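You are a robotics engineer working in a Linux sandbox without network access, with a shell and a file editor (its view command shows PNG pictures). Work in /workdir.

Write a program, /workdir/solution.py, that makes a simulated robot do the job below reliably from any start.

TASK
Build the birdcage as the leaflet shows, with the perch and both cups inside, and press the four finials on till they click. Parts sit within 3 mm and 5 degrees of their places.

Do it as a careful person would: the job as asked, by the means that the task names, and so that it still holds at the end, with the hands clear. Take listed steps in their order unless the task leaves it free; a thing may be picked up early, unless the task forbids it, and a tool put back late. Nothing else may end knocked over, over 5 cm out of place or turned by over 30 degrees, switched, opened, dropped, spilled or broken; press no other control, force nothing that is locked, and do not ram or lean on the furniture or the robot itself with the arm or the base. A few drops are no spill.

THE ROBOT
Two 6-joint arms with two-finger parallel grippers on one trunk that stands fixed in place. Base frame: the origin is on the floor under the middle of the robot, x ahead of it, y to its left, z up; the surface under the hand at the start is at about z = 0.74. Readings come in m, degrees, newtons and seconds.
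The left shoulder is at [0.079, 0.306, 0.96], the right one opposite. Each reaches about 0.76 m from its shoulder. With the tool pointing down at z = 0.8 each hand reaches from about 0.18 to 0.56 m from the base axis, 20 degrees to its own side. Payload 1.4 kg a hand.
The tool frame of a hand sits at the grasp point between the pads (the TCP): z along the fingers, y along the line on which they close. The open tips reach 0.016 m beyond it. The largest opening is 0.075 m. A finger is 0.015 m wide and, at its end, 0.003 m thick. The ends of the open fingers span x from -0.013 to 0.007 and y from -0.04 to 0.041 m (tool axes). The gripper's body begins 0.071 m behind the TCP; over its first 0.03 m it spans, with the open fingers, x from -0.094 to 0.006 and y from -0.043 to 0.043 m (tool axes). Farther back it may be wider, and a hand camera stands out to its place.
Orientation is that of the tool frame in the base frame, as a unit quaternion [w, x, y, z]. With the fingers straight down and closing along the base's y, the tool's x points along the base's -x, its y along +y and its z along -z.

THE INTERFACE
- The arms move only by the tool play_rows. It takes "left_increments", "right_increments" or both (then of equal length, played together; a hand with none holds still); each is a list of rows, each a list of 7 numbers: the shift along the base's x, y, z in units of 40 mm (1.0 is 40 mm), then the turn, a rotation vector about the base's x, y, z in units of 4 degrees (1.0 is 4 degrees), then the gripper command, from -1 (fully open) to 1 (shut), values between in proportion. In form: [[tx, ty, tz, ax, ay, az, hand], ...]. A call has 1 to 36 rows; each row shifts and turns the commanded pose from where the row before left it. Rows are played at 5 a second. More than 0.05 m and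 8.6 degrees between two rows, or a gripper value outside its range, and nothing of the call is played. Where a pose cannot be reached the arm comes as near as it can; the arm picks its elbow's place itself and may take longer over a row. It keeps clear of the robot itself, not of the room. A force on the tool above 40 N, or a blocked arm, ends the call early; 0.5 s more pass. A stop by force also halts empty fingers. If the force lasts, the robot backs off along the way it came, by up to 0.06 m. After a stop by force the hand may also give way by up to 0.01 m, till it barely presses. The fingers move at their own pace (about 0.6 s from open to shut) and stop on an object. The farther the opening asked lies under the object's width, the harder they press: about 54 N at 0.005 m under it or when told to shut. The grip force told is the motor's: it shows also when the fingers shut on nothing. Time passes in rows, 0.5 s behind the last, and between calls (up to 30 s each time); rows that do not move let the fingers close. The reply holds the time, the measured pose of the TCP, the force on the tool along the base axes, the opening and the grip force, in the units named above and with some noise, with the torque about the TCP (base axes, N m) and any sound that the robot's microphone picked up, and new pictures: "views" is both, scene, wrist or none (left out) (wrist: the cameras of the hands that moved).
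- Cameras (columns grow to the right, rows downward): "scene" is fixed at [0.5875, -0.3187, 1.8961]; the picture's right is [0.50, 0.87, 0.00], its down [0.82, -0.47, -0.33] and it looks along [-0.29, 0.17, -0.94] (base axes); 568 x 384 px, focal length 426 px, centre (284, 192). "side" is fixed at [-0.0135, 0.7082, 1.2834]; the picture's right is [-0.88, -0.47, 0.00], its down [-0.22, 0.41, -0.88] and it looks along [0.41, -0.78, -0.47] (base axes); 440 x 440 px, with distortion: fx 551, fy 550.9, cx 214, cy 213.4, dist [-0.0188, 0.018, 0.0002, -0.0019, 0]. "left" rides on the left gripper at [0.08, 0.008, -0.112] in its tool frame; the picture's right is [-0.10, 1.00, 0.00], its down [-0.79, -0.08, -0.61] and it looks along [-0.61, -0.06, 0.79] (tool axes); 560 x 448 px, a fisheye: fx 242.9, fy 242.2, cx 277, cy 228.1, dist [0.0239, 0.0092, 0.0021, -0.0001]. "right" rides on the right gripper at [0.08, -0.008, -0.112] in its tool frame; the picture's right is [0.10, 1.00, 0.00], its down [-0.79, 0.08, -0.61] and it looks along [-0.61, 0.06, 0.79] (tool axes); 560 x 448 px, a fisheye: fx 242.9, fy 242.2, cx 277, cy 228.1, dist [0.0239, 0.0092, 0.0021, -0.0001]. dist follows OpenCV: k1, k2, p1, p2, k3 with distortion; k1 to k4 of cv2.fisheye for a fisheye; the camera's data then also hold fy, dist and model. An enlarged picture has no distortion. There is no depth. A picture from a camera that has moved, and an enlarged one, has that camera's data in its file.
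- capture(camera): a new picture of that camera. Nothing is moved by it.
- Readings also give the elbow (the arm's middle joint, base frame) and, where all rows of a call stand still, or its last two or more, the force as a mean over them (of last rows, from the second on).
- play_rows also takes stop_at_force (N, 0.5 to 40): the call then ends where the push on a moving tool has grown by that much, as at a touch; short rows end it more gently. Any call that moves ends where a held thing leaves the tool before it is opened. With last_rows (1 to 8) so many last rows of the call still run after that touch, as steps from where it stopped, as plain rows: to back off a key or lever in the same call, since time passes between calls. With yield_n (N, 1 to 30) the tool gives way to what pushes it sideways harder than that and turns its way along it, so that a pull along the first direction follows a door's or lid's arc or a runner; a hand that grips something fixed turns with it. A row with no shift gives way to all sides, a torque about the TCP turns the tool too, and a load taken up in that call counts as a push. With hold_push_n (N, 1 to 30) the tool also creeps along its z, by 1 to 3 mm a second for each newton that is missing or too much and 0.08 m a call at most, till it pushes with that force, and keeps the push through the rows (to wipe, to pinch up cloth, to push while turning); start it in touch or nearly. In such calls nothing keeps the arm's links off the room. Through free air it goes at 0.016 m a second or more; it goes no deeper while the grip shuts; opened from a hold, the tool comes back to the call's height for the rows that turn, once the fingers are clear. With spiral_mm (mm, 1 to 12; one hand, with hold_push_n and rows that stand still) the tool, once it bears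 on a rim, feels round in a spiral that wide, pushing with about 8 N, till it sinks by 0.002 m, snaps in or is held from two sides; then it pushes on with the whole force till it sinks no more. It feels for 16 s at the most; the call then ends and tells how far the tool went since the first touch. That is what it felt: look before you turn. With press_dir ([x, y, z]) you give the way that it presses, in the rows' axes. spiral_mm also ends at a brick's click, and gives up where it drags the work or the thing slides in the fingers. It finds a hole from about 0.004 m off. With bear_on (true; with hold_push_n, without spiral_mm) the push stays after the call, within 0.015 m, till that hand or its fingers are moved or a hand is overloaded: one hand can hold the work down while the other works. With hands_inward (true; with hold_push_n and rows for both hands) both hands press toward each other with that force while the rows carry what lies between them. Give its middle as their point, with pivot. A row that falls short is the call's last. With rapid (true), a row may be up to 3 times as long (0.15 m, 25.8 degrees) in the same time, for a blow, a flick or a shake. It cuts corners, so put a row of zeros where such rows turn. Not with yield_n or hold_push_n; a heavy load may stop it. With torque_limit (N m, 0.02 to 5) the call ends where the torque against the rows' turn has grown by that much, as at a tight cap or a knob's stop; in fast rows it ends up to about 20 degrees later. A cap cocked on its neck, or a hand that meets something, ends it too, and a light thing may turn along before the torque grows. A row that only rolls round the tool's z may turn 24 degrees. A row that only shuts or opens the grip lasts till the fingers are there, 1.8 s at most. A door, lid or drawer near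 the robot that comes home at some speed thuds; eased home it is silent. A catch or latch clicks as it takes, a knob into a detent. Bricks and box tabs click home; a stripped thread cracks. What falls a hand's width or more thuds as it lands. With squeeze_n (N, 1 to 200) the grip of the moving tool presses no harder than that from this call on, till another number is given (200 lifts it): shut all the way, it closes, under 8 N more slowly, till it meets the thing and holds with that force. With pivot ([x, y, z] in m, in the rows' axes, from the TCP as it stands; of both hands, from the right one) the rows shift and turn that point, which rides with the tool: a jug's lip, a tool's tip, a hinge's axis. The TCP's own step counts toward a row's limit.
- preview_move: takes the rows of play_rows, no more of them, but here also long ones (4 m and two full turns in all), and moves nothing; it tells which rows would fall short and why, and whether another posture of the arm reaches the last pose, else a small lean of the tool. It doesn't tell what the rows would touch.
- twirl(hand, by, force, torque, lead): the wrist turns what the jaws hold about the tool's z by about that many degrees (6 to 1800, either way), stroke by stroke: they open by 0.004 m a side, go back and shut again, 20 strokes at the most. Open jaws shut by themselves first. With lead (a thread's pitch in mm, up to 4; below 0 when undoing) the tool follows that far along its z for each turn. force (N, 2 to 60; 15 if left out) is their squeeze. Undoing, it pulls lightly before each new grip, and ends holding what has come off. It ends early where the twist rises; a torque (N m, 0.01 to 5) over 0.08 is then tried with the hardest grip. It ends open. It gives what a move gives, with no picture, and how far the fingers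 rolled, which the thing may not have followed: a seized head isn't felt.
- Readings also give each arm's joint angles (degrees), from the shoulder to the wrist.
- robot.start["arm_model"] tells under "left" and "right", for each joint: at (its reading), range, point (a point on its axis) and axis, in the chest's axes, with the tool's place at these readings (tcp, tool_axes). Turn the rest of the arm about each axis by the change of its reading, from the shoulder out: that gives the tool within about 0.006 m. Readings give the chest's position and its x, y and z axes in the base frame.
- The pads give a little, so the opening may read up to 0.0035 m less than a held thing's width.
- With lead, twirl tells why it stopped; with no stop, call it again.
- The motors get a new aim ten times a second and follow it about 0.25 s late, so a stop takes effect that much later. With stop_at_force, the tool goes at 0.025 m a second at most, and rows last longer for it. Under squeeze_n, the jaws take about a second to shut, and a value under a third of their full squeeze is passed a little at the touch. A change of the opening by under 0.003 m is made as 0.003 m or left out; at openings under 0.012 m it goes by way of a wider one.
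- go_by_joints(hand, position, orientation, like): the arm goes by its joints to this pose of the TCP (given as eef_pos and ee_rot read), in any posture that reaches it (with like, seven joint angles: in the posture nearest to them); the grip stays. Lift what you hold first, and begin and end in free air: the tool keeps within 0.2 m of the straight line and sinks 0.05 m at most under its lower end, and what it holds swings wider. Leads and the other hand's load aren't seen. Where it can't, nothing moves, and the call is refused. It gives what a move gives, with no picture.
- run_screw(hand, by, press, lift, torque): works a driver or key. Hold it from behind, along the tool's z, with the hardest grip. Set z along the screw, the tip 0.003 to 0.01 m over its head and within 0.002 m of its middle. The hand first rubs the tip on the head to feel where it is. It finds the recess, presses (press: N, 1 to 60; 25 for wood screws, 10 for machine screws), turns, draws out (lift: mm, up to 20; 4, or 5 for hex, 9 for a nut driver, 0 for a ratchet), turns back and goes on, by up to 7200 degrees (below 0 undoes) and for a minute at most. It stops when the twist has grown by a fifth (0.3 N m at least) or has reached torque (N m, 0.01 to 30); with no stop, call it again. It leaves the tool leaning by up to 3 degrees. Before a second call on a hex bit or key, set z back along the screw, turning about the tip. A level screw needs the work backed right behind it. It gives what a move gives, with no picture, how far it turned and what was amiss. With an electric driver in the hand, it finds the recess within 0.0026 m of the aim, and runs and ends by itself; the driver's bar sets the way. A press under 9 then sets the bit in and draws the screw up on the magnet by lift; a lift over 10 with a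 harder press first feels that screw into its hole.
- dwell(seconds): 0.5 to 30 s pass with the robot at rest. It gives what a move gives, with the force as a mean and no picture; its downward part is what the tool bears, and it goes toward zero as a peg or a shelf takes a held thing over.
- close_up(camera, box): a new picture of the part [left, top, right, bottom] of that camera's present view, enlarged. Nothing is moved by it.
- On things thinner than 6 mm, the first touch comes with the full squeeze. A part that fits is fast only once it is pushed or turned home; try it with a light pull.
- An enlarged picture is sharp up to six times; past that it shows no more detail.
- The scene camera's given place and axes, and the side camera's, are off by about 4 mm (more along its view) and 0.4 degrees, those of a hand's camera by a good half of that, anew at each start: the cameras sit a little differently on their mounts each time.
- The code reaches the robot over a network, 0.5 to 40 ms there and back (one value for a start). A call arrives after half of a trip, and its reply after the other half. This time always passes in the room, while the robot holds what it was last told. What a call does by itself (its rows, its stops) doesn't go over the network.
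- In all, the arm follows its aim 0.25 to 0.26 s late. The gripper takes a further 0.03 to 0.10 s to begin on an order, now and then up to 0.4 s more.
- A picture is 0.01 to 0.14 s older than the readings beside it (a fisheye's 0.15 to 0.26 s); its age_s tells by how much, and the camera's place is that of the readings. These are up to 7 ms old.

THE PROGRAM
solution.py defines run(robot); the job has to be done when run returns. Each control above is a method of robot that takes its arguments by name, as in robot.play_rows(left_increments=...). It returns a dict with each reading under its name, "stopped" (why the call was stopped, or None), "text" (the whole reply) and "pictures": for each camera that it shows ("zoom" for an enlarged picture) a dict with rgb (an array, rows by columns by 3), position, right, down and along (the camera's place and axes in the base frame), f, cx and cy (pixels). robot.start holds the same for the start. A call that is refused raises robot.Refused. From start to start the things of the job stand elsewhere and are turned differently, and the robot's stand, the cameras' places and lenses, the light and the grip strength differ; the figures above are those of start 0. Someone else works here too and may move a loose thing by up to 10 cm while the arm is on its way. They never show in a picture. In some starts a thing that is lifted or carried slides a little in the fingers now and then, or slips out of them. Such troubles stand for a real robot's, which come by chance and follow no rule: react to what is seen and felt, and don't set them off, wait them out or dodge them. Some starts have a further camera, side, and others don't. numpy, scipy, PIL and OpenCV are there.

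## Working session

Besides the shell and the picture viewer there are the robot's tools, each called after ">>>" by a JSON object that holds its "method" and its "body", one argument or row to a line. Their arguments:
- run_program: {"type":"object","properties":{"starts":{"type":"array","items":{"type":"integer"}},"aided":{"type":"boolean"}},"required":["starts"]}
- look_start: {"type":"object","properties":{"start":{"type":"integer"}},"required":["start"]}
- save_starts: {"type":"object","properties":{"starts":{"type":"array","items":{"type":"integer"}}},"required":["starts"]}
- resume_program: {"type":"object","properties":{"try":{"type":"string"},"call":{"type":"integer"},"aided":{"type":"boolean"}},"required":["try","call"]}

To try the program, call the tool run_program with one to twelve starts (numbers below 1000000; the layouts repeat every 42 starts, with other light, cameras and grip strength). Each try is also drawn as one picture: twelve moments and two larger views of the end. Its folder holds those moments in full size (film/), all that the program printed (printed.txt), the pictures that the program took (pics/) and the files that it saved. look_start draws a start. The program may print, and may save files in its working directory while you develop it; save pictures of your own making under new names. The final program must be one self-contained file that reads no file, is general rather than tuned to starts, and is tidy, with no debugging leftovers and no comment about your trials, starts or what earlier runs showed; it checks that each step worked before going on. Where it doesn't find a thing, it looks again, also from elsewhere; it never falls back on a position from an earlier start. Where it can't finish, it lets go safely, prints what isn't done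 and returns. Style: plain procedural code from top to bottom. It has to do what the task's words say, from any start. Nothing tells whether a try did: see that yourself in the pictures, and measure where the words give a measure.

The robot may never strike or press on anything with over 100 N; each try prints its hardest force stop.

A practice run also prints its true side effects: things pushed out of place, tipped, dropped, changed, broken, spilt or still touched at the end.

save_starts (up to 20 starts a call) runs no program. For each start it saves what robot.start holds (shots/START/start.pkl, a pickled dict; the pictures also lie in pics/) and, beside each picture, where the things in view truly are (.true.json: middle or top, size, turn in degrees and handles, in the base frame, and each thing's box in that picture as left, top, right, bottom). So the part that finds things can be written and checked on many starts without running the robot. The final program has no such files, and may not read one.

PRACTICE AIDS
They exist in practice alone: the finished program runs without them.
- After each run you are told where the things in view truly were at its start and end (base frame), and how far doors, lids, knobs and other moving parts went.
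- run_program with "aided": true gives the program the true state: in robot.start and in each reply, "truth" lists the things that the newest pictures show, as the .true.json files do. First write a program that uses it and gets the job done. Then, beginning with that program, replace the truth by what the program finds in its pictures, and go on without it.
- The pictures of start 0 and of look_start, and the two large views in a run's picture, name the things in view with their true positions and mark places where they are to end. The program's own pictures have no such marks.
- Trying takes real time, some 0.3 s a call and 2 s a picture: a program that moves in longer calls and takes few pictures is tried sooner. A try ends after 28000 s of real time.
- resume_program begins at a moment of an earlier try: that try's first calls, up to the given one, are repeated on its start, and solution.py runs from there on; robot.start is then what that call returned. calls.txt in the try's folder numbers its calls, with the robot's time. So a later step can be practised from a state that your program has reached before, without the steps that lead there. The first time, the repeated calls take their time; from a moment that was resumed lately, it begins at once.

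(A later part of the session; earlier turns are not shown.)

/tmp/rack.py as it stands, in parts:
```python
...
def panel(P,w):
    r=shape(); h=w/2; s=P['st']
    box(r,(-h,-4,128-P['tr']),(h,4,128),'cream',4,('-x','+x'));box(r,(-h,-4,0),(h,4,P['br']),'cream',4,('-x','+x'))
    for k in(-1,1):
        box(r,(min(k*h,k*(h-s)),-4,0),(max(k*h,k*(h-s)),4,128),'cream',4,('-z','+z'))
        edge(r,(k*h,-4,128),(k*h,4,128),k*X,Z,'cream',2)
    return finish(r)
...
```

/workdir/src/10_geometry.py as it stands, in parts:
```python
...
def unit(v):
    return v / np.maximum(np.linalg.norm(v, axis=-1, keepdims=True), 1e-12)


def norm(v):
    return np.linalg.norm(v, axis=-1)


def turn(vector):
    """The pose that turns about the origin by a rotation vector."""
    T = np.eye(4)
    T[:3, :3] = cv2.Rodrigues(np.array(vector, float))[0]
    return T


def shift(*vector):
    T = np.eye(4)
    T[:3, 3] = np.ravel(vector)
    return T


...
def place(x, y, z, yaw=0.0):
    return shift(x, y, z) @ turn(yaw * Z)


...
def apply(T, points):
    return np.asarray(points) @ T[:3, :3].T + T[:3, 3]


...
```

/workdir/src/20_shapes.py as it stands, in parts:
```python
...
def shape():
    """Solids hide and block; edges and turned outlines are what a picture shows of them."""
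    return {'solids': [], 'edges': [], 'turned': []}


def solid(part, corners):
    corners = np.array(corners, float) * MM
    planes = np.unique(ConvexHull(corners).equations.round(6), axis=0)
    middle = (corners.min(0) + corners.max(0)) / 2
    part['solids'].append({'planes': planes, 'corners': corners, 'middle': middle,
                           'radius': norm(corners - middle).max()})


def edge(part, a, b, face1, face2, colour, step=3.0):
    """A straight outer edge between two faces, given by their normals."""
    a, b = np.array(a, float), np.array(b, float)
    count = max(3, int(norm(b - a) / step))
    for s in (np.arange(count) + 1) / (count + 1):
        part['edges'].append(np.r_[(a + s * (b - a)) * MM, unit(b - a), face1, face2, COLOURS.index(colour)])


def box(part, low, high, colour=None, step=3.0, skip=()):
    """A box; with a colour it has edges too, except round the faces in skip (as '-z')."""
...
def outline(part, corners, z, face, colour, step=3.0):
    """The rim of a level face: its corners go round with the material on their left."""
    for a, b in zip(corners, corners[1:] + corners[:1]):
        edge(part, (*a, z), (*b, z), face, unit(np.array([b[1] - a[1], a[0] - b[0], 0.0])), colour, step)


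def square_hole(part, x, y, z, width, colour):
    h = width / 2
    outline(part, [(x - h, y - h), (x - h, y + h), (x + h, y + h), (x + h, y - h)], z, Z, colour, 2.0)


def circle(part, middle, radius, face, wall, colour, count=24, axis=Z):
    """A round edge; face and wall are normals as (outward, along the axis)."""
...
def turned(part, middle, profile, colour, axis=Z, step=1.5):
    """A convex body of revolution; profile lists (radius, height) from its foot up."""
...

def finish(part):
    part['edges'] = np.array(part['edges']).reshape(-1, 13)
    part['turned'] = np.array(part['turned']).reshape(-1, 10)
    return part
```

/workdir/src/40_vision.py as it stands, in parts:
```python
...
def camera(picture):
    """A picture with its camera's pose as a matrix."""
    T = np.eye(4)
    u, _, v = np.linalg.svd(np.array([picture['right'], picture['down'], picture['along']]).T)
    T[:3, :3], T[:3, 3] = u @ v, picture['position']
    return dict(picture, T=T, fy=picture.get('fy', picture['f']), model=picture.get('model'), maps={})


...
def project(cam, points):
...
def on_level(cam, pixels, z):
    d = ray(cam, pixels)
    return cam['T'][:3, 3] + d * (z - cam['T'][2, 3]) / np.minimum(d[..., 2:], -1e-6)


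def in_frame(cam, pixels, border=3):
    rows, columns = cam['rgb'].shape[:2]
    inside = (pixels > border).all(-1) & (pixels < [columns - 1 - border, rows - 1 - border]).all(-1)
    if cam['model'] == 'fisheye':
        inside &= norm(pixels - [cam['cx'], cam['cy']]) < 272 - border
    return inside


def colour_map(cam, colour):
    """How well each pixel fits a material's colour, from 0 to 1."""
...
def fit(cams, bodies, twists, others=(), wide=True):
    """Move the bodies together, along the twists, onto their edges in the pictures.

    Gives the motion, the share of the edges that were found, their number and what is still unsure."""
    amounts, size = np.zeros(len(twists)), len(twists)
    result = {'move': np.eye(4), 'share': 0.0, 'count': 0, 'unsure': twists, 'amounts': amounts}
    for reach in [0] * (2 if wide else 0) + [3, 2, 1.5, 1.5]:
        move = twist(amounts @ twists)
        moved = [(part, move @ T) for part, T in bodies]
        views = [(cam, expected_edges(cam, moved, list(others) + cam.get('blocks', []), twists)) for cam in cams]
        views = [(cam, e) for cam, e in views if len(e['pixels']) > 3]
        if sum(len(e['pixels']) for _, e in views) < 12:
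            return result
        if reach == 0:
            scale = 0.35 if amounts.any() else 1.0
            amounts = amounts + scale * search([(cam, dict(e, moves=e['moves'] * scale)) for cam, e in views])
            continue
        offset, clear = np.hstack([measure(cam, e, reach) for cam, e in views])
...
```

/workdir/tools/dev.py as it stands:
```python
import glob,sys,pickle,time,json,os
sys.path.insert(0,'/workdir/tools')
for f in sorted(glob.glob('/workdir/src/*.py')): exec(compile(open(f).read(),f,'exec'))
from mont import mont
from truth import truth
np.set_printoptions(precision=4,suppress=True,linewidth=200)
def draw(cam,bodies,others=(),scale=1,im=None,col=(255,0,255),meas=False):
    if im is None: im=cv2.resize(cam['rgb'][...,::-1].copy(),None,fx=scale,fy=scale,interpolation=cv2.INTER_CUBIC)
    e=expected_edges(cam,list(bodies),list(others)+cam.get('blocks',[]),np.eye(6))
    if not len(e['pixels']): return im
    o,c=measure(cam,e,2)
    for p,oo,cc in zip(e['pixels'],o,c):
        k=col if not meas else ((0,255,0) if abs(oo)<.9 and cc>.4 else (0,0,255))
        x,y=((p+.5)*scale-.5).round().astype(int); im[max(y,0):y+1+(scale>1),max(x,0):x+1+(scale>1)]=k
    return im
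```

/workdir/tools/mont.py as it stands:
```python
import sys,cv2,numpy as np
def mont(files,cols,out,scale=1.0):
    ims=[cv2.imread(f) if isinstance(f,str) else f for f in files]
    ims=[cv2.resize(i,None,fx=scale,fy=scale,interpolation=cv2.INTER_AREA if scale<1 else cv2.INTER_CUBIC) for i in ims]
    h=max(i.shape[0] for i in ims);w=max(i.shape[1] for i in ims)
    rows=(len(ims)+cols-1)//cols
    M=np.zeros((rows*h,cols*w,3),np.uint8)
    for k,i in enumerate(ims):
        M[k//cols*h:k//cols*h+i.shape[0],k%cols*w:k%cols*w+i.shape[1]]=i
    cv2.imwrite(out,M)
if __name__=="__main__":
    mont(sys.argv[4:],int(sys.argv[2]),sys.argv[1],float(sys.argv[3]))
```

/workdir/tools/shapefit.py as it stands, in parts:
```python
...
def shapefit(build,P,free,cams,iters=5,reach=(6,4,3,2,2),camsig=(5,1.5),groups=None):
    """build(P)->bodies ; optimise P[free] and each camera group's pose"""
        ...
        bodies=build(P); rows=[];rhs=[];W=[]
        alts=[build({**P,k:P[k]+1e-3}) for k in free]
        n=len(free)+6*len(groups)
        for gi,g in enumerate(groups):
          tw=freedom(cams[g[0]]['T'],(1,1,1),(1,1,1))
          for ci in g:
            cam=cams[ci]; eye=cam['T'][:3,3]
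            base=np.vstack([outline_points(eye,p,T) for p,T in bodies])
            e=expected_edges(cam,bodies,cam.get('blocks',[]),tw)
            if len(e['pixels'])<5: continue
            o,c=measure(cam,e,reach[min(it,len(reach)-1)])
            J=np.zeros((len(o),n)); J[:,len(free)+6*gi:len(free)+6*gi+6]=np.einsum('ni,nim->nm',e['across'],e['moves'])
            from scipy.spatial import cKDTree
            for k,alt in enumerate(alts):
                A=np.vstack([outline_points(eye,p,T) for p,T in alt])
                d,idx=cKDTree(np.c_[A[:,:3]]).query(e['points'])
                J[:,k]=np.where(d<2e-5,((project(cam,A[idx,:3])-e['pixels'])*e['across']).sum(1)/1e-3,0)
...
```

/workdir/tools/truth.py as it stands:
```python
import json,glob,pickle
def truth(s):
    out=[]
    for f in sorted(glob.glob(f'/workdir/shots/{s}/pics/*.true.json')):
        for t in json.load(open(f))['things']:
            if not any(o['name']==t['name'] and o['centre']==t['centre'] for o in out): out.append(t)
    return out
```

View /workdir/my/m.png

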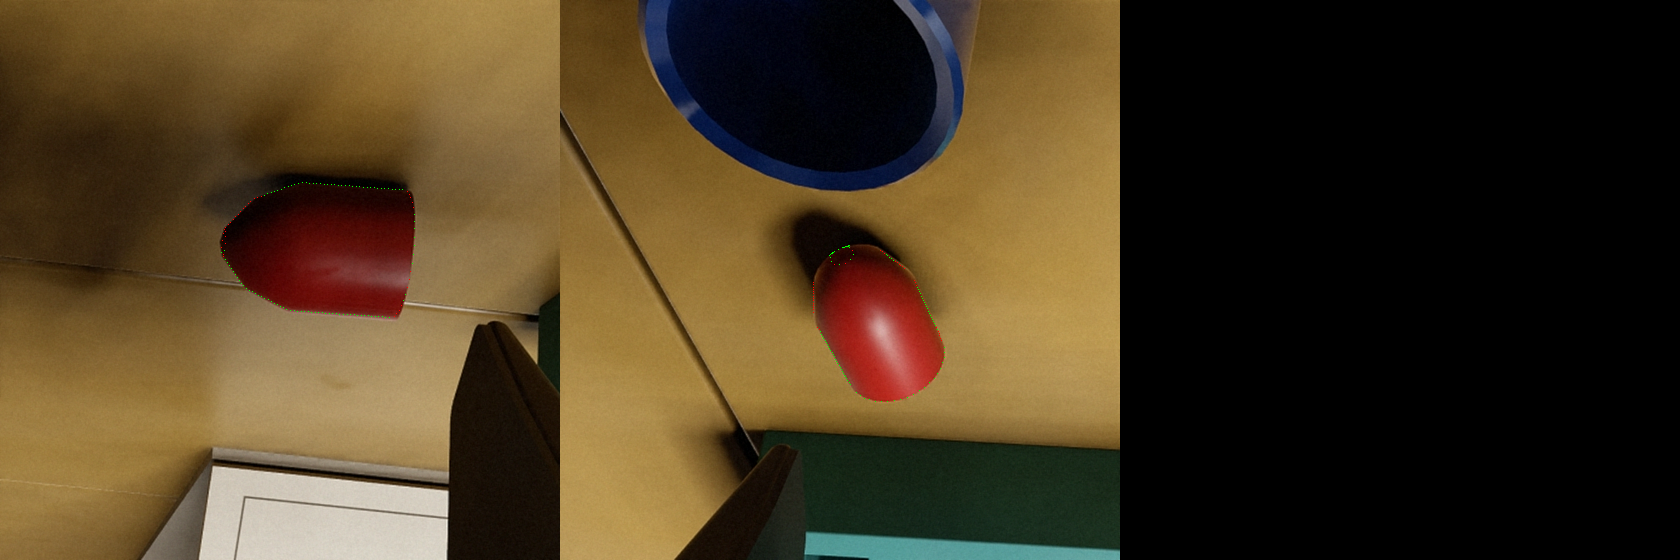

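```bash
cd /workdir; python3 - <<'E'
import re
s=open('src/20_shapes.py').read()
s=s.replace('''    """Solids hide and block; edges and turned outlines are what a picture shows of them."""
    return {'solids': [], 'edges': [], 'turned': []}
''','''    """Solids hide things, blocks are kept clear of; edges and turned outlines show in pictures."""
    return {'solids': [], 'blocks': [], 'edges': [], 'turned': []}
''')
s=s.replace('''def finish(part):
''','''def finish(part, *blocks):
    part['blocks'] = np.array(blocks, float).reshape(-1, 2, 3) * MM
''')
open('src/20_shapes.py','w').write(s)
E
cat > src/25_parts.py <<'E'
# ---------------------------------------------------------------- the kit (in mm)

CORNERS = [(-90, -65), (90, -65), (90, 65), (-90, 65)]    # of the floor, whose +y is the perch's side
PERCH_HOLE = (0, 18)
RECESSES = {'seed cup': (-50, -28), 'water cup': (50, -28)}
FLOOR_TOP, RECESS_DEPTH, POST_HEIGHT, PANEL_HEIGHT, ROOF_PLATE = 24, 9, 130, 128, 8


def floor_shape():
    part = shape()
    box(part, (-106, -81, 0), (106, 81, FLOOR_TOP), 'teal')
    for x, y in CORNERS:
        square_hole(part, x, y, FLOOR_TOP, 15, 'teal')
    square_hole(part, *PERCH_HOLE, FLOOR_TOP, 13, 'teal')
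    for x, y in RECESSES.values():
        circle(part, (x, y, FLOOR_TOP), 18.5, (0, 1), (-1, 0), 'teal', 40)
    return finish(part, ((-106, -81, 0), (106, 81, FLOOR_TOP)))


def post_shape():
    """From its shoulder up; the grooves face +x and +y."""
    part, g, top = shape(), 4.5, POST_HEIGHT
    rim = [(-10, -10), (10, -10), (10, -g), (5, -g), (5, g), (10, g), (10, 10), (g, 10), (g, 5), (-g, 5),
           (-g, 10), (-10, 10)]
    outline(part, rim, top, Z, 'wood', 1.5)
    outline(part, rim, 0, -Z, 'wood', 1.5)
    for i in (0, 1, 2, 5, 6, 7, 10, 11):
        a, b, c = (np.array([*rim[(i + k) % 12], 0.0]) for k in (-1, 0, 1))
        edge(part, b, b + top * Z, unit(np.cross(b - a, Z)), unit(np.cross(c - b, Z)), 'wood', 4)
    for low, high in (((-10, -10), (5, 5)), ((-10, -10), (10, -g)), ((-10, -10), (-g, 10)), ((g, g), (10, 10))):
        box(part, (*low, 0), (*high, top))
    box(part, (-7, -7, -16), (7, 7, 0), 'wood', 1.5, ('+z',))
    turned(part, (0, 0, top), [(4, 0), (4, 17.5), (2.4, 20)], 'wood')
    circle(part, (0, 0, top + 20), 2.4, (0, 1), (0.8, 0.6), 'wood', 8)
    return finish(part, ((-10, -10, 0), (10, 10, top)), ((-7, -7, -16), (7, 7, 0)), ((-4, -4, top), (4, 4, top + 20)))


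def panel_shape(width):
    part, h, top = shape(), width / 2, PANEL_HEIGHT
    box(part, (-h, -4, top - 14), (h, 4, top), 'cream', 4, ('-x', '+x'))
    box(part, (-h, -4, 0), (h, 4, 22), 'cream', 4, ('-x', '+x'))
    for k in (-1, 1):
        box(part, (min(k * h, k * (h - 10)), -4, 0), (max(k * h, k * (h - 10)), 4, top), 'cream', 4, ('-z', '+z'))
        edge(part, (k * h, -4, top), (k * h, 4, top), k * X, Z, 'cream', 2)
        edge(part, (k * h, -4, 0), (k * h, 4, 0), k * X, -Z, 'cream', 2)
    return finish(part, ((-h, -4, 0), (h, 4, top)))


def perch_shape():
    """From its shoulder up; the bar runs along x."""
    part = shape()
    box(part, (-6, -6, -15), (6, 6, 0), 'wood', 1.5, ('+z',))
    box(part, (-8, -8, 0), (8, 8, 7), 'wood', 2)
    turned(part, (0, 0, 0), [(6, 7), (6, 59.5)], 'wood', Z, 3)
    turned(part, (0, 0, 59.5), [(6.5, -58), (6.5, 58)], 'wood', X, 4)
    for k in (-1, 1):
        circle(part, (58 * k, 0, 59.5), 6.5, (0, k), (1, 0), 'wood', 16, X)
    return finish(part, ((-7, -7, -15), (7, 7, 53)), ((-58, -6, 53), (58, 6, 66)))


def cup_shape(colour):
    part = shape()
    turned(part, (0, 0, 0), [(18, 0), (18, 32)], colour)
    circle(part, (0, 0, 0), 18, (0, -1), (1, 0), colour, 40)
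    circle(part, (0, 0, 32), 18, (0, 1), (1, 0), colour, 48)
    circle(part, (0, 0, 32), 15, (0, 1), (-1, 0), colour, 40)
    return finish(part, ((-16, -16, 0), (16, 16, 32)))


def roof_shape():
    part = shape()
    box(part, (-103, -78, 0), (103, 78, ROOF_PLATE), 'teal')
    for x, y in CORNERS:
        circle(part, (x, y, ROOF_PLATE), 4.5, (0, 1), (-1, 0), 'teal', 16)
    turned(part, (0, 0, 0), [(13, 62), (13, 76), (8, 81)], 'wood')
    circle(part, (0, 0, 81), 8, (0, 1), (0.7, 0.7), 'wood', 16)
    solid(part, [(x, y, z) for x in (-68, 68) for y, z in ((-54, 8), (54, 8), (-7, 52), (7, 52))])
    return finish(part, ((-103, -78, 0), (103, 78, ROOF_PLATE)), ((-68, -50, 8), (68, 50, 26)),
                  ((-68, -30, 26), (68, 30, 44)), ((-68, -7, 44), (68, 7, 52)), ((-11, -11, 52), (11, 11, 81)))


def finial_shape():
    part = shape()
    turned(part, (0, 0, 0), [(9, 0), (9, 15), (6.3, 21.3), (1.9, 25)], 'red', step=0.8)
    circle(part, (0, 0, 0), 9, (0, -1), (1, 0), 'red', 40)
    circle(part, (0, 0, 25), 1.9, (0, 1), (0.7, 0.7), 'red', 6)
    return finish(part, ((-8, -8, 0), (8, 8, 23)))


def rack_shape():
    """The panels' rack with the posts' holder and the perch's stand, from under the first panel."""
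    part = shape()
    blocks = [((-96, -15, 0), (96, 153, 18.5)), ((-36, 180, 0), (56, 268, 22)), ((-127, 192, 0), (-83, 236, 22))]
    for low, high in blocks:
        box(part, low, high, 'brown', 5)
    return finish(part, *blocks)


def finger_shape(half):
    """Both fingers in the tool's frame at this half opening."""
    part = shape()
    front = [(6.37, 2.6, 14.58), (6.37, 5.28, 0), (6.37, 7.43, -12), (6.37, 13.74, -27), (6.37, 23.3, -50)]
    back = [(-4.51, 0, 14.58), (-17.54, 0, 0), (-27.98, 0, -17), (-38.29, 0, -33), (-80, 0, -50)]
    for side in (1, -1):
        a, b = ([(x, side * (half + y), z) for x, y, z in line] for line in (front, back))
        solid(part, a + b + [(x, side * half, z) for x, _, z in a])
        for k in range(4):
            edge(part, a[k], a[k + 1], X, side * Y, 'black', 1.5)
        for k in range(3):
            edge(part, b[k], b[k + 1], -side * Y, unit(Z - X), 'black', 1.5)
        edge(part, b[0], (6.37, side * half, 14.58), -side * Y, Z, 'black', 1.5)
        edge(part, a[0], (6.37, side * half, 14.58), X, Z, 'black', 1.5)
    return finish(part)


SHAPES = {'floor': floor_shape(), 'rack': rack_shape(), 'roof': roof_shape(), 'perch': perch_shape(),
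          'post': post_shape(), 'finial': finial_shape(), 'seed cup': cup_shape('yellow'),
          'water cup': cup_shape('blue'), 'door panel': panel_shape(169), 'long panel': panel_shape(169),
          'short panel': panel_shape(119), 'leaflet': finish(shape(), ((0, -230, 0), (200, 230, 320)))}
IN_RACK = {'door panel': place(0, 0, 0.006), 'long panel': place(0, 0.046, 0.006),
           'short panel 1': place(0, 0.092, 0.006), 'short panel 2': place(0, 0.138, 0.006),
           'post 1': place(-0.018, 0.198, 0.022, -90 * DEG), 'post 2': place(-0.018, 0.25, 0.022, -90 * DEG),
           'post 3': place(0.038, 0.198, 0.022, -90 * DEG), 'post 4': place(0.038, 0.25, 0.022, -90 * DEG),
           'perch': place(-0.105, 0.214, 0.022, 90 * DEG)}


def kind_of(name):
    return name.rstrip(' 1234')


def shape_of(name):
    return SHAPES[kind_of(name)]


E
cat > src/30_arms.py <<'E'
# ---------------------------------------------------------------- the arms

SIDE = {'left': 1, 'right': -1}
LOWEST = np.array([-140, -88, 27, -88, -88, -118]) * DEG
HIGHEST = np.array([140, 118, 175, 88, 88, 118]) * DEG
LINKS = [(2, 1, (0.06, 0, 0.96)), (1, 1, (0.02, 0, 0)), (1, 1, (0, 0, 0.264)), (1, 1, (-0.06, 0, 0.245)),
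         (0, -1, (0, 0, 0.074)), (2, 1, (0, 0, 0))]      # axis, its sense, place on the link before
WRIST_TO_TOOL = shift(0.044, 0, 0.1663)
WIDEST = 0.075


def frames(hand, q):
    """The frames of the six joints and of the tool, for one posture or many."""
    q = np.asarray(q)
    T, result = shift(0, 0.3 * SIDE[hand], 0), []
    for k, (axis, sense, offset) in enumerate(LINKS):
        step = np.tile(shift(offset), q.shape[:-1] + (1, 1))
        i, j = (axis + 1) % 3, (axis + 2) % 3
        step[..., i, i] = step[..., j, j] = np.cos(q[..., k])
        step[..., j, i] = sense * np.sin(q[..., k])
        step[..., i, j] = -step[..., j, i]
        T = T @ step
        result.append(T)
    return result + [T @ WRIST_TO_TOOL]


def joints(hand, T):
    """The posture for a tool pose; out of reach, its elbow angle is negative."""
    x, z = T[..., :3, 0], T[..., :3, 2]
    wrist = (T @ inv(WRIST_TO_TOOL))[..., :3, 3] - [0.06, 0.3 * SIDE[hand], 0.96]
    azimuth = np.arctan2(wrist[..., 1], wrist[..., 0])
    c, s = np.cos(azimuth), np.sin(azimuth)
    pitch = np.arctan2(z[..., 0] * c + z[..., 1] * s, z[..., 2]) % (2 * np.pi)
    yaw = np.arcsin(np.clip(z[..., 1] * c - z[..., 0] * s, -1, 1))
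    ahead = np.stack([np.cos(pitch) * c, np.cos(pitch) * s, -np.sin(pitch)], -1)
    roll = np.arctan2((ahead * np.cross(x, z)).sum(-1), (ahead * x).sum(-1))
    out = np.hypot(wrist[..., 0], wrist[..., 1]) - 0.02 - 0.074 * np.sin(pitch)
    up = wrist[..., 2] - 0.074 * np.cos(pitch)
    upper, fore = 0.264, np.hypot(0.06, 0.245)
    cosine = (out ** 2 + up ** 2 - upper ** 2 - fore ** 2) / (2 * upper * fore)
    bent = np.arccos(np.clip(cosine, -1, 1))
    shoulder = np.arctan2(out, up) - np.arctan2(fore * np.sin(bent), upper + fore * np.cos(bent))
    elbow = np.where(cosine > 1, -cosine, bent + np.arctan2(0.06, 0.245))
    return np.stack([azimuth, shoulder, elbow, pitch - shoulder - elbow, yaw, roll], -1)


def leeway(q):
    """How far a posture is from the joints' limits."""
    return np.minimum(q - LOWEST, HIGHEST - q).min(-1)


def pointing(yaw, tilt=0.0):
    """The tool pointing down, with its camera looking toward yaw and its fingers tilted that way."""
    return turn(yaw * Z) @ turn(-tilt * Y) @ np.diag([-1.0, 1, -1, 1])


def hand_balls(hand, opening):
    """Balls (x, y, z, radius) that fill the fingers, the gripper's body and its camera."""
    rows = [(13, 1.5, -3, 5, 2), (6, 2, -10, 4, 3), (0, 2.7, -15, 4, 3), (-9, 3.5, -20, 3, 3), (-19, 5, -25, 1, 3),
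            (-32, 8, -36, -2, 3), (-46, 11, -62, -5, 4), (-62, 13, -80, -7, 4)]
    balls = [(x, side * (opening / MM / 2 + r), z, r) for z, r, back, front, count in rows
             for x in np.linspace(back, front, count) for side in (1, -1)]
    balls += [(x, y, -85, 17) for x in (-78, -44, -10) for y in (-28, 0, 28)]
    balls += [(-44, 0, -110, 38), (-44, 0, -140, 42), (-44, 0, -170, 50)]
    balls += [(78, 8 * SIDE[hand], -118, 23), (50, 0, -128, 14), (20, 0, -128, 14)]
    return np.array(balls) * MM


def arm_balls(hand, q):
    """Balls along the upper arm, the forearm and the wrist, for many postures."""
    f = [T[..., :3, 3] for T in frames(hand, q)]
    middles = [f[a] + s * (f[a + 1] - f[a]) for a in (1, 2) for s in (0.25, 0.5, 0.75, 1)] + [(f[3] + f[4]) / 2]
    return np.concatenate([np.stack(middles, -2), np.full(np.shape(q)[:-1] + (len(middles), 1), 0.05)], -1)


def part_balls(part):
    """Balls on a grid that fill a part's blocks."""
    balls = []
    for low, high in part['blocks']:
        r = min((high - low).min() / 2, 0.01)
        lines = [np.linspace(a + r, b - r, int(np.ceil((b - a - 2 * r) / 0.022 - 1e-6)) + 1) for a, b in zip(low, high)]
        balls += [(*middle, r) for middle in itertools.product(*lines)]
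    return np.array(balls)


def carried(T, balls):
    """Balls moved by one pose or by many."""
    middles = balls[:, :3] @ np.swapaxes(T[..., :3, :3], -1, -2) + T[..., None, :3, 3]
    return np.concatenate([middles, np.broadcast_to(balls[:, 3:], middles.shape[:-1] + (1,))], -1)


def gap(balls, bodies):
    """The least distance from each set of balls to the bodies, up to 0.05 m."""
    flat = balls.reshape(-1, 4)
    result = np.full(len(flat), 0.05)
    for part, T in bodies:
        local = (flat[:, :3] - T[:3, 3]) @ T[:3, :3]
        for low, high in part['blocks']:
            out = np.maximum(low - local, local - high)
            far = out.max(1)
            near = np.nonzero(far - flat[:, 3] < result)[0]
            distance = norm(np.maximum(out[near], 0)) + np.minimum(far[near], 0) - flat[near, 3]
            result[near] = np.minimum(result[near], distance)
    return result.reshape(balls.shape[:-1]).min(-1)


ROOM = (finish(shape(), ((-500, -2000, 0), (2000, 2000, TABLE / MM)), ((-300, -400, 0), (150, 400, 895)),
               ((-100, -50, 0), (70, 50, 2000))), np.eye(4))     # the table, the robot's platform and its mast


E
sed -i "s/cam.get('blocks', \[\])/cam.get('screens', [])/" src/40_vision.py; sed -i "s/cam.get('blocks',\[\])/cam.get('screens',[])/g" tools/dev.py tools/shapefit.py
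cat > /tmp/k.py <<'E'
exec(open('/workdir/tools/dev.py').read())
st=pickle.load(open('shots/0/start.pkl','rb'))
for h in SIDE:
    w,x,y,z=st[h+'_ee_rot'];T=np.eye(4);T[:3,:3]=Rotation.from_quat([x,y,z,w]).as_matrix();T[:3,3]=st[h+'_eef_pos']
    q=joints(h,T); print(q/DEG, st[h+'_joint angles'], np.abs(frames(h,q)[-1]-T).max())
Q=RNG.uniform(-.5,.5,(100,6))+[0,.1,1.6,1,0,0]
t=time.time();T=frames('left',Q)[-1]; print(np.abs(joints('left',T)-Q).max())
B=[ROOM]+[(shape_of(n),place(.4,.1,TABLE)@P) for n,P in IN_RACK.items()]
print(gap(carried(T,hand_balls('left',.03)),B)[:5],gap(arm_balls('left',Q),B)[:5],time.time()-t)
print({k:len(part_balls(v)) for k,v in SHAPES.items()})
mp=[]
for s in range(46):
    c=camera(pickle.load(open(f'shots/{s}/start.pkl','rb'))['pictures']['scene']); p=project(c,np.array([[.4,-.1,.74],[.4,-.11,.74],[.41,-.1,.74]])); mp.append(10/norm(p[1:]-p[0]).min())
print(np.sort(mp))
E
python3 /tmp/k.py
```

```text
[ 17.5451   6.1322 101.8991  71.9398   0.4716  17.5452] [-17.5, 6.1, 0.0, 101.9, 71.9, 90.5, -17.5] 3.0574501264091225e-16
[12.1953  8.0945 91.0863 80.907   0.1362 12.1951] [12.2, 8.2, 0.0, 91.0, 80.9, 89.9, 12.2] 3.3306690738754696e-16
1.3322676295501878e-15
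[0.0327 0.05   0.05   0.05   0.05  ] [0.05 0.05 0.05 0.05 0.05] 0.013398885726928711
{'floor': 160, 'rack': 140, 'roof': 158, 'perch': 16, 'post': 10, 'finial': 2, 'seed cup': 8, 'water cup': 8, 'door panel': 63, 'long panel': 63, 'short panel': 49, 'leaflet': 3150}
[2.3928 2.4653 2.4971 2.5181 2.52   2.5803 2.5958 2.6453 2.6536 2.6795 2.7403 2.7459 2.7647 2.7732 2.8043 2.8085 2.8158 2.8326 2.8384 2.8674 2.891  2.8955 2.9072 2.9083 2.9201 2.9366 2.9449 2.9559
 2.9566 2.9721 2.9783 2.9833 2.9987 3.006  3.0307 3.0395 3.0446 3.0996 3.1126 3.1524 3.2135 3.2537 3.2782 3.424  3.5524 4.2766]
```

```bash
cd /workdir; cat > /tmp/reach.py <<'E'
exec(open('/workdir/tools/dev.py').read())
tilts=np.arange(-45,61,7.5)
def G(yaws,z,xs=(0,)): return np.array([shift(x,0,z)@pointing(y*DEG,t*DEG)@shift(.003,0,0) for y in yaws for t in tilts for x in xs]), np.array([t for y in yaws for t in tilts for x in xs])
Gp,tp=G((0,90,180,270),.118); Gn,tn=G((0,180),.118); Gc,tc=G((0,180),.057)
def lee(hand,T,G,lifts): return np.min([leeway(joints(hand,shift(0,0,l)@T@G)) for l in lifts],0)/DEG
racks=[place(x,y,TABLE) for x in(.405,.505) for y in(.021,.121,.221)]
def pick(R,n,G,lifts): 
    T=R@IN_RACK[n]; return lee('left',T,G,lifts)
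PP=[[pick(R,'post %d'%i,Gp,(0,.03)) for i in(1,2,3,4)] for R in racks]
for lift in (.03,.135):
  print('lift',lift)
  for R in racks:
    print(R[:2,3],[ (int(tn[:15][v[:15]>8].min()) if (v[:15]>8).any() else None, int(v.max())) for v in [pick(R,n,Gn,(0,lift)) for n in list(IN_RACK)[:4]]])
for R,P in zip(racks,PP): print(R[:2,3],[''.join('#' if v>8 else '.' for v in P[3][k*15:k*15+15]) for k in range(4)])
PN=[[pick(R,n,Gn,(0,.135)) for n in list(IN_RACK)[:4]] for R in racks]
PC=[pick(R,'perch',Gc,(0,.03)) for R in racks]
def quality(F,k):
    goals=[F@place(x*MM,y*MM,.024,i*90*DEG) for i,(x,y) in enumerate(CORNERS)]
    L=[lee('left',g,Gp,(0,.03)) for g in goals]
    M=np.array([[np.minimum(p,l).max() for l in L] for p in PP[k]])
    post=max(min(M[i,j] for i,j in enumerate(perm)) for perm in itertools.permutations(range(4)))
    sides=[F@place(0,-.065,.024),F@place(0,.065,.024),F@place(.09,0,.024,90*DEG),F@place(-.09,0,.024,90*DEG)]
    pan=min(max(np.minimum(p,lee('left',s@turn(Z*a),Gn,(0,.14))).max() for a in(0,np.pi)) for p,s in zip(PN[k],sides))
    per=max(np.minimum(PC[k],lee('left',F@place(0,.018,.024,a),Gc,(0,.03))).max() for a in(0,np.pi))
    return post,pan,per
for x in(.27,.30,.34):
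  for y in(-.13,-.1,-.05,0,.05):
    for k in (0,3,5):
      if k<5 and y>-.09: continue
      q=np.array([quality(place(x,y,TABLE,a*DEG),k) for a in range(0,180,15)])
      print(x,y,racks[k][:2,3],'post',' '.join('%3d'%v for v in q[:,0]),'| panel',' '.join('%3d'%v for v in q[:,1]),'| perch %d'%q[:,2].min())
E
python3 /tmp/reach.py
```

```text
lift 0.03
[0.405 0.021] [(0, 60), (0, 60), (-7, 59), (-7, 53)]
[0.405 0.121] [(-7, 58), (-7, 52), (-7, 53), (-7, 54)]
[0.405 0.221] [(-7, 54), (-7, 54), (-7, 53), (-7, 54)]
[0.505 0.021] [(22, 61), (15, 65), (7, 66), (7, 68)]
[0.505 0.121] [(7, 66), (7, 68), (7, 64), (7, 62)]
[0.505 0.221] [(7, 64), (7, 62), (7, 61), (7, 63)]
lift 0.135
[0.405 0.021] [(22, 50), (15, 52), (15, 45), (7, 46)]
[0.405 0.121] [(15, 45), (7, 45), (7, 40), (7, 40)]
[0.405 0.221] [(7, 40), (7, 40), (7, 40), (7, 40)]
[0.505 0.021] [(37, 54), (30, 61), (22, 58), (22, 58)]
[0.505 0.121] [(22, 57), (22, 58), (22, 55), (15, 53)]
[0.505 0.221] [(22, 55), (15, 53), (15, 52), (15, 54)]
[0.405 0.021] ['.#############.', '......#########', '############...', '...............']
[0.405 0.121] ['###########....', '......#########', '..#############', '...............']
[0.405 0.221] ['#######........', '......#########', '.....##########', '...............']
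[0.505 0.021] ['...............', '........#######', '...............', '...............']
[0.505 0.121] ['.###...........', '........#######', '...............', '...............']
[0.505 0.221] ['#####..........', '.........######', '..........#####', '...............']
0.27 -0.13 [0.405 0.021] post  10 -50 -47   9   4   4   0 -51 -50 -37   0   4 | panel -86 -113 -127 -97  19  22 -96 -124 -138 -108 -35  24 | perch 23
0.27 -0.13 [0.505 0.021] post   5 -52 -47   0   0   0   0 -58 -85 -89   0   0 | panel -86 -113 -127 -97  19  22 -96 -124 -138 -108 -43  35 | perch 23
0.27 -0.13 [0.505 0.221] post   2 -48 -85  11   7   5 -48 -86 -91 -89  12   7 | panel -86 -113 -127 -97  19  22 -96 -124 -138 -108 -54  35 | perch 23
0.27 -0.1 [0.405 0.021] post  14 -48 -11  15  10  10  13 -50 -50   5   4  10 | panel  14 -101 -120 -91  26  25 -35 -110 -129 -100  12  31 | perch 27
0.27 -0.1 [0.505 0.021] post   9 -51 -11   8   5   5   9 -52 -52   0   3   5 | panel  14 -101 -120 -91  26  35 -43 -110 -129 -100  12  36 | perch 27
0.27 -0.1 [0.505 0.221] post   7 -41 -11  12  12   7   2 -48 -48   5  12  12 | panel  14 -101 -120 -91  26  35 -54 -110 -129 -100  12  36 | perch 27
0.27 -0.05 [0.505 0.221] post  13  10  13  15  14  12  11   4   0  15  15  15 | panel  26 -10 -105 -19  22  37  21 -90 -114 -94  17  35 | perch 33
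0.27 0 [0.505 0.221] post  16  16  18  15  15  15  15  13  12  18  17  17 | panel  30   5 -16 -10  15  34  30   0 -97 -52  11  32 | perch 36
0.27 0.05 [0.505 0.221] post  18  19  19  18  18  17  17  17  18  18  18  18 | panel  29  14  -2  -5   6  29  30  12  -7 -10   3  27 | perch 36
0.3 -0.13 [0.405 0.021] post   4 -50 -50 -36   0   4   4 -51 -51 -40   2   1 | panel -86 -111 -137 -107 -17  22 -96 -122 -148 -119 -93  24 | perch 19
0.3 -0.13 [0.505 0.021] post   3 -52 -50 -88   0   0   0 -55 -89 -96   0   0 | panel -86 -111 -137 -107 -28  22 -96 -122 -148 -119 -93  26 | perch 19
0.3 -0.13 [0.505 0.221] post   2 -48 -89 -88   7   2 -48 -91 -91 -96   7   7 | panel -86 -111 -137 -107 -51  22 -96 -122 -148 -119 -93  26 | perch 19
0.3 -0.1 [0.405 0.021] post  10 -48 -50   9   4   8  10 -50 -51 -41   6   4 | panel  17 -98 -126 -103  11  25 -35 -108 -136 -112 -87  24 | perch 25
0.3 -0.1 [0.505 0.021] post   5 -51 -52   1   2   5   5 -52 -55 -84   4   0 | panel  17 -98 -126 -103  11  37 -43 -108 -136 -112 -87  34 | perch 25
0.3 -0.1 [0.505 0.221] post   7 -41 -48  10  11   7   2 -48 -86 -91  12  12 | panel  17 -98 -126 -103  11  37 -54 -108 -136 -112 -87  34 | perch 25
0.3 -0.05 [0.505 0.221] post  12   8   5  15  12  12  10   2 -41  12  15  14 | panel  31  -4 -107 -97  13  34  27 -87 -116 -106   4  33 | perch 32
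0.3 0 [0.505 0.221] post  15  15  14  15  15  15  13  12   7  16  15  15 | panel  32  12 -21 -50   7  31  31   7 -97 -100   1  31 | perch 36
0.3 0.05 [0.505 0.221] post  18  18  19  18  16  15  15  15  15  18  18  18 | panel  33  22  -2 -10   0  26  33  19  -7 -52  -3  23 | perch 35
0.34 -0.13 [0.405 0.021] post   3 -51 -51 -40 -26  -2   2 -51 -52 -44 -31  -8 | panel -87 -112 -143 -124 -97  19 -98 -124 -154 -135 -108 -10 | perch 14
0.34 -0.13 [0.505 0.021] post   0 -54 -87 -97 -84  -6   0 -89 -96 -102 -93  -8 | panel -87 -112 -143 -124 -97  19 -98 -124 -154 -135 -108 -10 | perch 14
0.34 -0.13 [0.505 0.221] post  -1 -85 -91 -97 -84  -1 -87 -91 -96 -104 -93   7 | panel -87 -112 -143 -124 -97  19 -98 -124 -154 -135 -108 -10 | perch 14
0.34 -0.1 [0.405 0.021] post   4 -50 -50 -41   5   4   4 -50 -51 -45 -31  -2 | panel  16 -99 -130 -119 -91  24 -85 -110 -140 -130 -102  12 | perch 22
0.34 -0.1 [0.505 0.021] post   0 -52 -52 -85   0   0   0 -50 -85 -92 -86  -4 | panel  16 -99 -130 -119 -91  29 -85 -110 -140 -130 -102  12 | perch 22
0.34 -0.1 [0.505 0.221] post   7 -48 -48 -91   7   2  -1 -86 -91 -92 -86   8 | panel  16 -99 -130 -119 -91  29 -85 -110 -140 -130 -102  12 | perch 22
0.34 -0.05 [0.505 0.221] post  12   7 -41  10  12  12   7   0 -48 -48  15  12 | panel  33   1 -108 -113 -51  32  31 -89 -118 -122 -92  26 | perch 29
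0.34 0 [0.505 0.221] post  15  12   8  15  15  13  12  10   1   2  15  15 | panel  37  20 -50 -105  -8  28  34  14 -96 -114 -89  23 | perch 33
0.34 0.05 [0.505 0.221] post  15  15  15  18  15  15  15  13  12  10  17  16 | panel  33  30   1 -50 -10  19  36  27  -4 -101 -53  14 | perch 35
```

```bash
cd /workdir
cat > /tmp/col.py <<'E'
exec(open('/workdir/tools/dev.py').read())
tiles=[]
for s in range(0,46,2):
    c=camera(pickle.load(open(f'shots/{s}/start.pkl','rb'))['pictures']['scene'])
    g=np.stack(np.meshgrid(np.arange(.6,-.8,-.004),np.arange(.8,.1,-.004)),-1)[...,::-1]
    p=project(c,np.concatenate([g,np.full(g.shape[:2]+(1,),.75)],-1)).astype(np.float32)
    tiles.append(cv2.remap(c['rgb'][...,::-1].copy(),p[...,0],p[...,1],cv2.INTER_LINEAR))
mont(tiles,4,'my/m.png')
E
python3 /tmp/col.py
```

```text
(no output)
```

View /workdir/my/m.png

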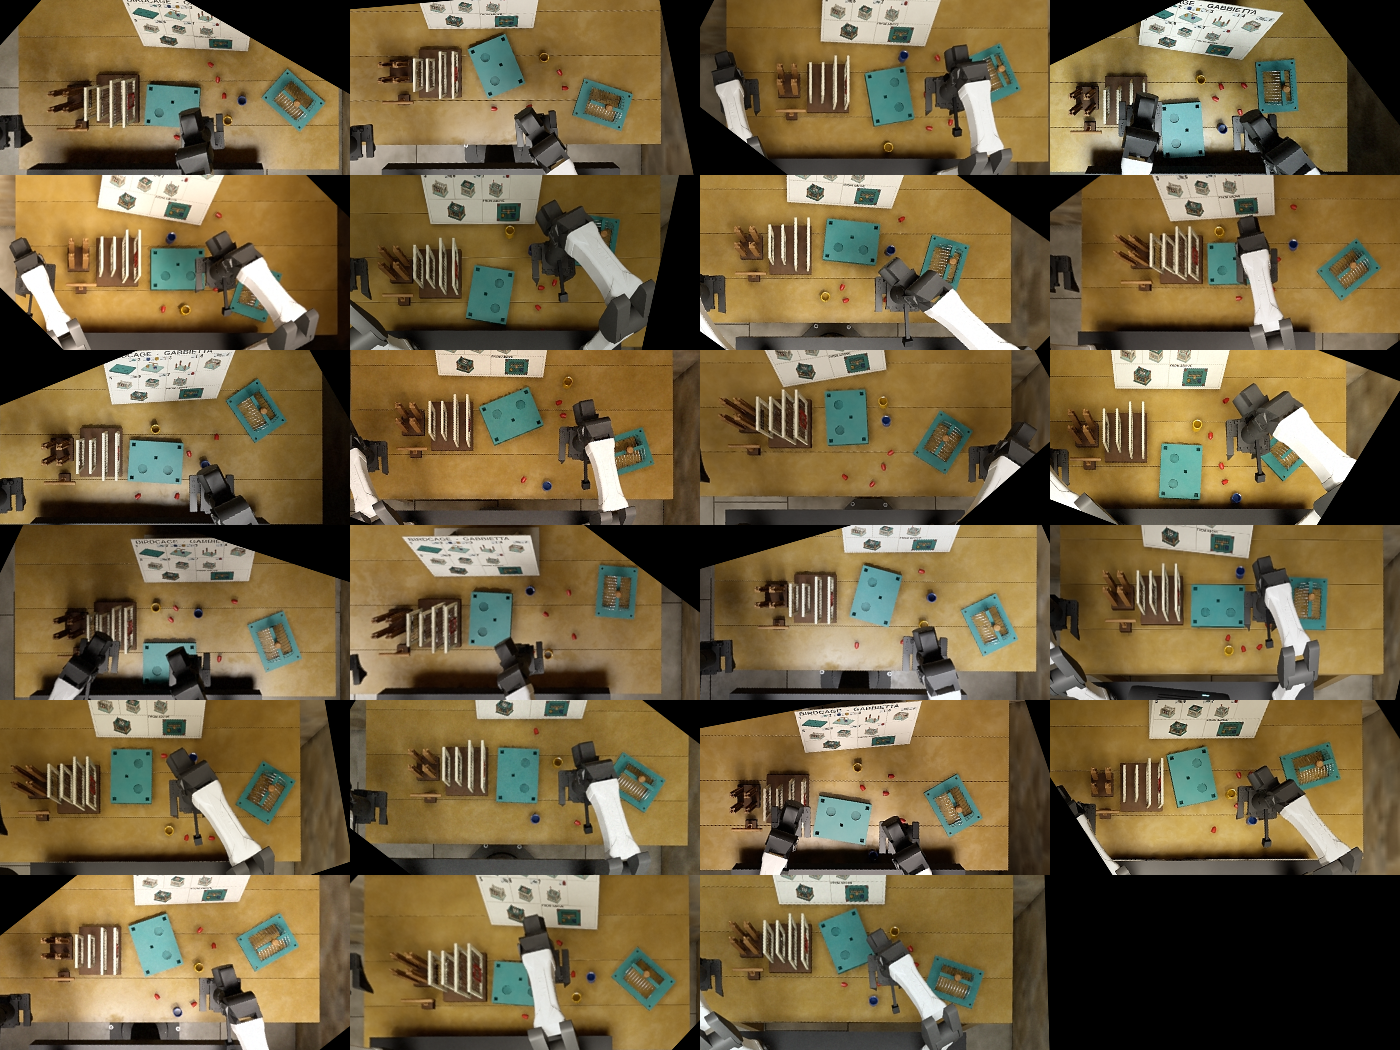

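```bash
cd /workdir; cat > /tmp/leaf.py <<'E'
exec(open('/workdir/tools/dev.py').read())
# corners of the white sheet in several starts
from scipy.optimize import least_squares
out=[]
for s in range(46):
    c=camera(pickle.load(open(f'shots/{s}/start.pkl','rb'))['pictures']['scene'])
    m=(colour_map(c,'cream')>.5).astype(np.uint8); m=cv2.morphologyEx(m,cv2.MORPH_OPEN,np.ones((3,3)))
    n,l=cv2.connectedComponents(m); d=[t for t in truth(s) if t['name']=='door panel']
    if not d: continue
    d=np.array(d[0]['centre']); p=project(c,np.array([[d[0]+x,d[1]-.14+y,.79] for x in(.22,.25) for y in np.arange(-.15,.15,.01)])).round().astype(int)
    p=p[in_frame(c,p)]; ids=l[p[:,1],p[:,0]]; ids=ids[ids>0]
    if not len(ids): continue
    k=np.bincount(ids).argmax(); cnt=max(cv2.findContours((l==k).astype(np.uint8),0,1)[0],key=len)
    q=cv2.approxPolyDP(cv2.convexHull(cnt),4,True)[:,0].astype(float)
    if len(q)!=4 or not in_frame(c,q).all(): continue
    w=on_level(c,q,.74); o=np.argsort(w[:,0]); b=sorted(o[:2],key=lambda i:w[i,1]); t=sorted(o[2:],key=lambda i:w[i,1]); q=q[b+t]
    def res(x):
        T=place(x[0],x[1],.74+x[6],x[2]); return np.r_[(project(c,apply(T,[[0,-x[3],0],[0,x[3],0],[x[4],-x[3],x[5]],[x[4],x[3],x[5]]]))-q).ravel(),x[6]*1000]
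    r=least_squares(res,[d[0]+.2,d[1]-.14,0,.21,.1,.25,0]); print(s,r.x[:2]-d[:2],(r.x[2]/DEG).round(1),r.x[3:6],round(r.cost,1))
E
python3 /tmp/leaf.py
```

```text
(no output)
```

```bash
cd /workdir; sed -i 's/    if len(q)!=4 or not in_frame(c,q).all(): continue/    if len(q)!=4 or not in_frame(c,q).all(): print(s,len(q),end="; "); continue/' /tmp/leaf.py; python3 /tmp/leaf.py; python3 tools/mont.py my/m.png 3 0.8 shots/{6,24,26,8,42,7}/pics/000_scene.png
```

```text
0 5; 1 6; 2 4; 3 6; 4 5; 5 5; 6 6; 7 5; 8 6; 9 5; 10 5; 11 4; 12 5; 13 5; 14 6; 15 6; 16 5; 17 5; 18 5; 19 7; 20 5; 21 6; 22 5; 23 8; 24 7; 25 5; 26 5; 27 5; 28 6; 29 6; 30 7; 31 5; 32 5; 33 5; 34 5; 35 4; 36 5; 37 4; 38 8; 39 5; 40 5; 41 6; 42 6; 43 5; 44 4; 45 6; 
```

View /workdir/my/m.png

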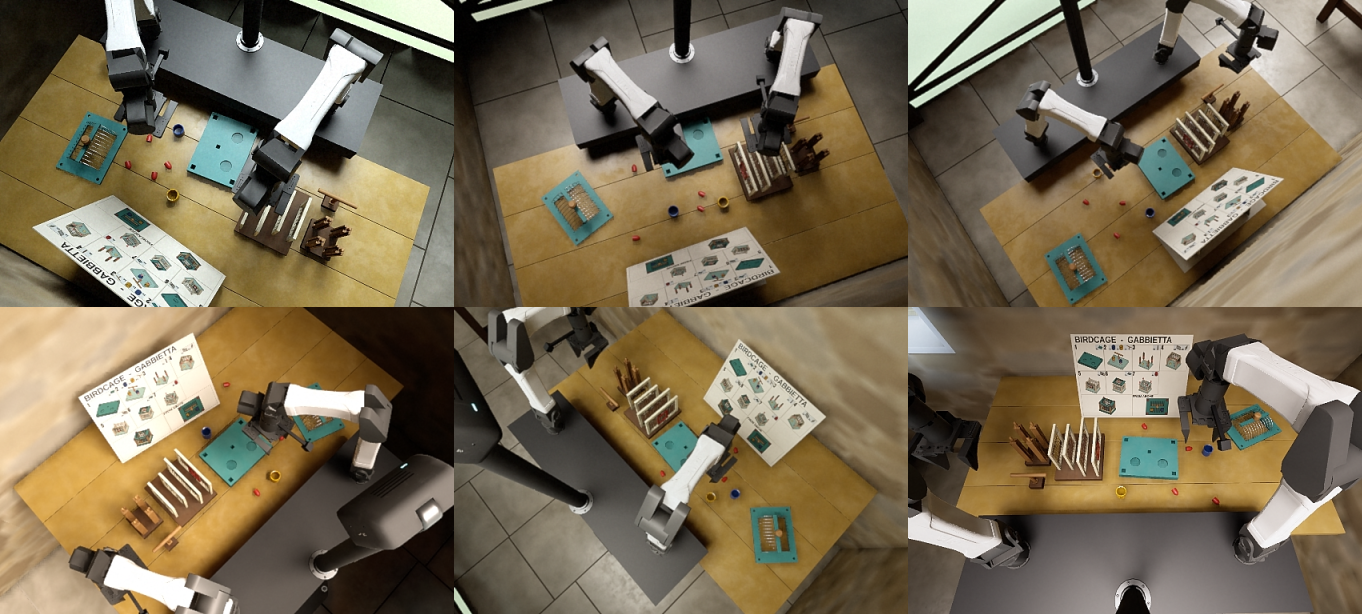

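```bash
cd /workdir; cat > /tmp/leaf.py <<'E'
exec(open('/workdir/tools/shapefit.py').read())
from scipy.optimize import least_squares
D={42:((454,307),[(772,467),(706,405),(841,418),(738,338)]),8:((0,307),[(217,405),(123,463),(195,333),(78,402)]),7:((908,307),[(1188,415),(1080,417),(1194,335),(1070,334)])}
C={s:camera(pickle.load(open(f'shots/{s}/start.pkl','rb'))['pictures']['scene']) for s in range(46)}
def res(x):
    r=[]
    for i,(s,(o,q)) in enumerate(D.items()):
        T=place(x[4+3*i],x[5+3*i],.74,x[6+3*i]); r.append((project(C[s],apply(T,[[0,-x[0],x[3]],[0,x[0],x[3]],[x[1],-x[0],x[2]],[x[1],x[0],x[2]]]))-(np.array(q)-o)/.8).ravel())
    return np.hstack(r)
r=least_squares(res,[.21,.1,.25,0]+[.6,0,0]*3); print(r.x,r.cost)
D={6:((0,0),[(383,87),(350,157)],1),24:((454,0),[(584,158),(560,80)],-1),26:((908,0),[(1040,182),(998,146)],-1),126:((908,0),[(1200,64),(1160,20)],1),124:((454,0),[(818,78),(797,5)],1),42:((454,307),[(707,535),(640,603)],-1)}
for z in(.86,.88,.90,.92):
  print(z,[on_level(C[s%100],(np.array(q)-o)/.8,z)[:,:2].round(3).tolist() for s,(o,q,k) in D.items()])
E
python3 /tmp/leaf.py
```

```text
[ 0.2144  0.1459  0.2706  0.0001  0.6075 -0.1992  0.0057  0.6337  0.0078 -0.1633  0.5919 -0.0036 -0.0016] 150.62672749069097
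0.86 [[[-0.076, 0.442], [0.18, 0.426]], [[0.213, -0.414], [-0.075, -0.423]], [[0.219, -0.388], [0.002, -0.44]], [[0.191, 0.41], [-0.082, 0.415]], [[0.186, 0.408], [-0.097, 0.446]], [[0.186, -0.397], [-0.124, -0.4]]]
0.88 [[[-0.061, 0.437], [0.189, 0.422]], [[0.219, -0.411], [-0.064, -0.419]], [[0.226, -0.387], [0.013, -0.439]], [[0.198, 0.399], [-0.07, 0.403]], [[0.193, 0.399], [-0.086, 0.436]], [[0.184, -0.397], [-0.12, -0.399]]]
0.9 [[[-0.047, 0.433], [0.198, 0.418]], [[0.225, -0.408], [-0.054, -0.416]], [[0.234, -0.386], [0.024, -0.437]], [[0.206, 0.388], [-0.058, 0.392]], [[0.199, 0.389], [-0.075, 0.425]], [[0.182, -0.396], [-0.116, -0.399]]]
0.92 [[[-0.032, 0.429], [0.207, 0.414]], [[0.231, -0.405], [-0.043, -0.413]], [[0.241, -0.385], [0.034, -0.435]], [[0.214, 0.377], [-0.046, 0.381]], [[0.206, 0.38], [-0.064, 0.415]], [[0.18, -0.396], [-0.111, -0.398]]]
```

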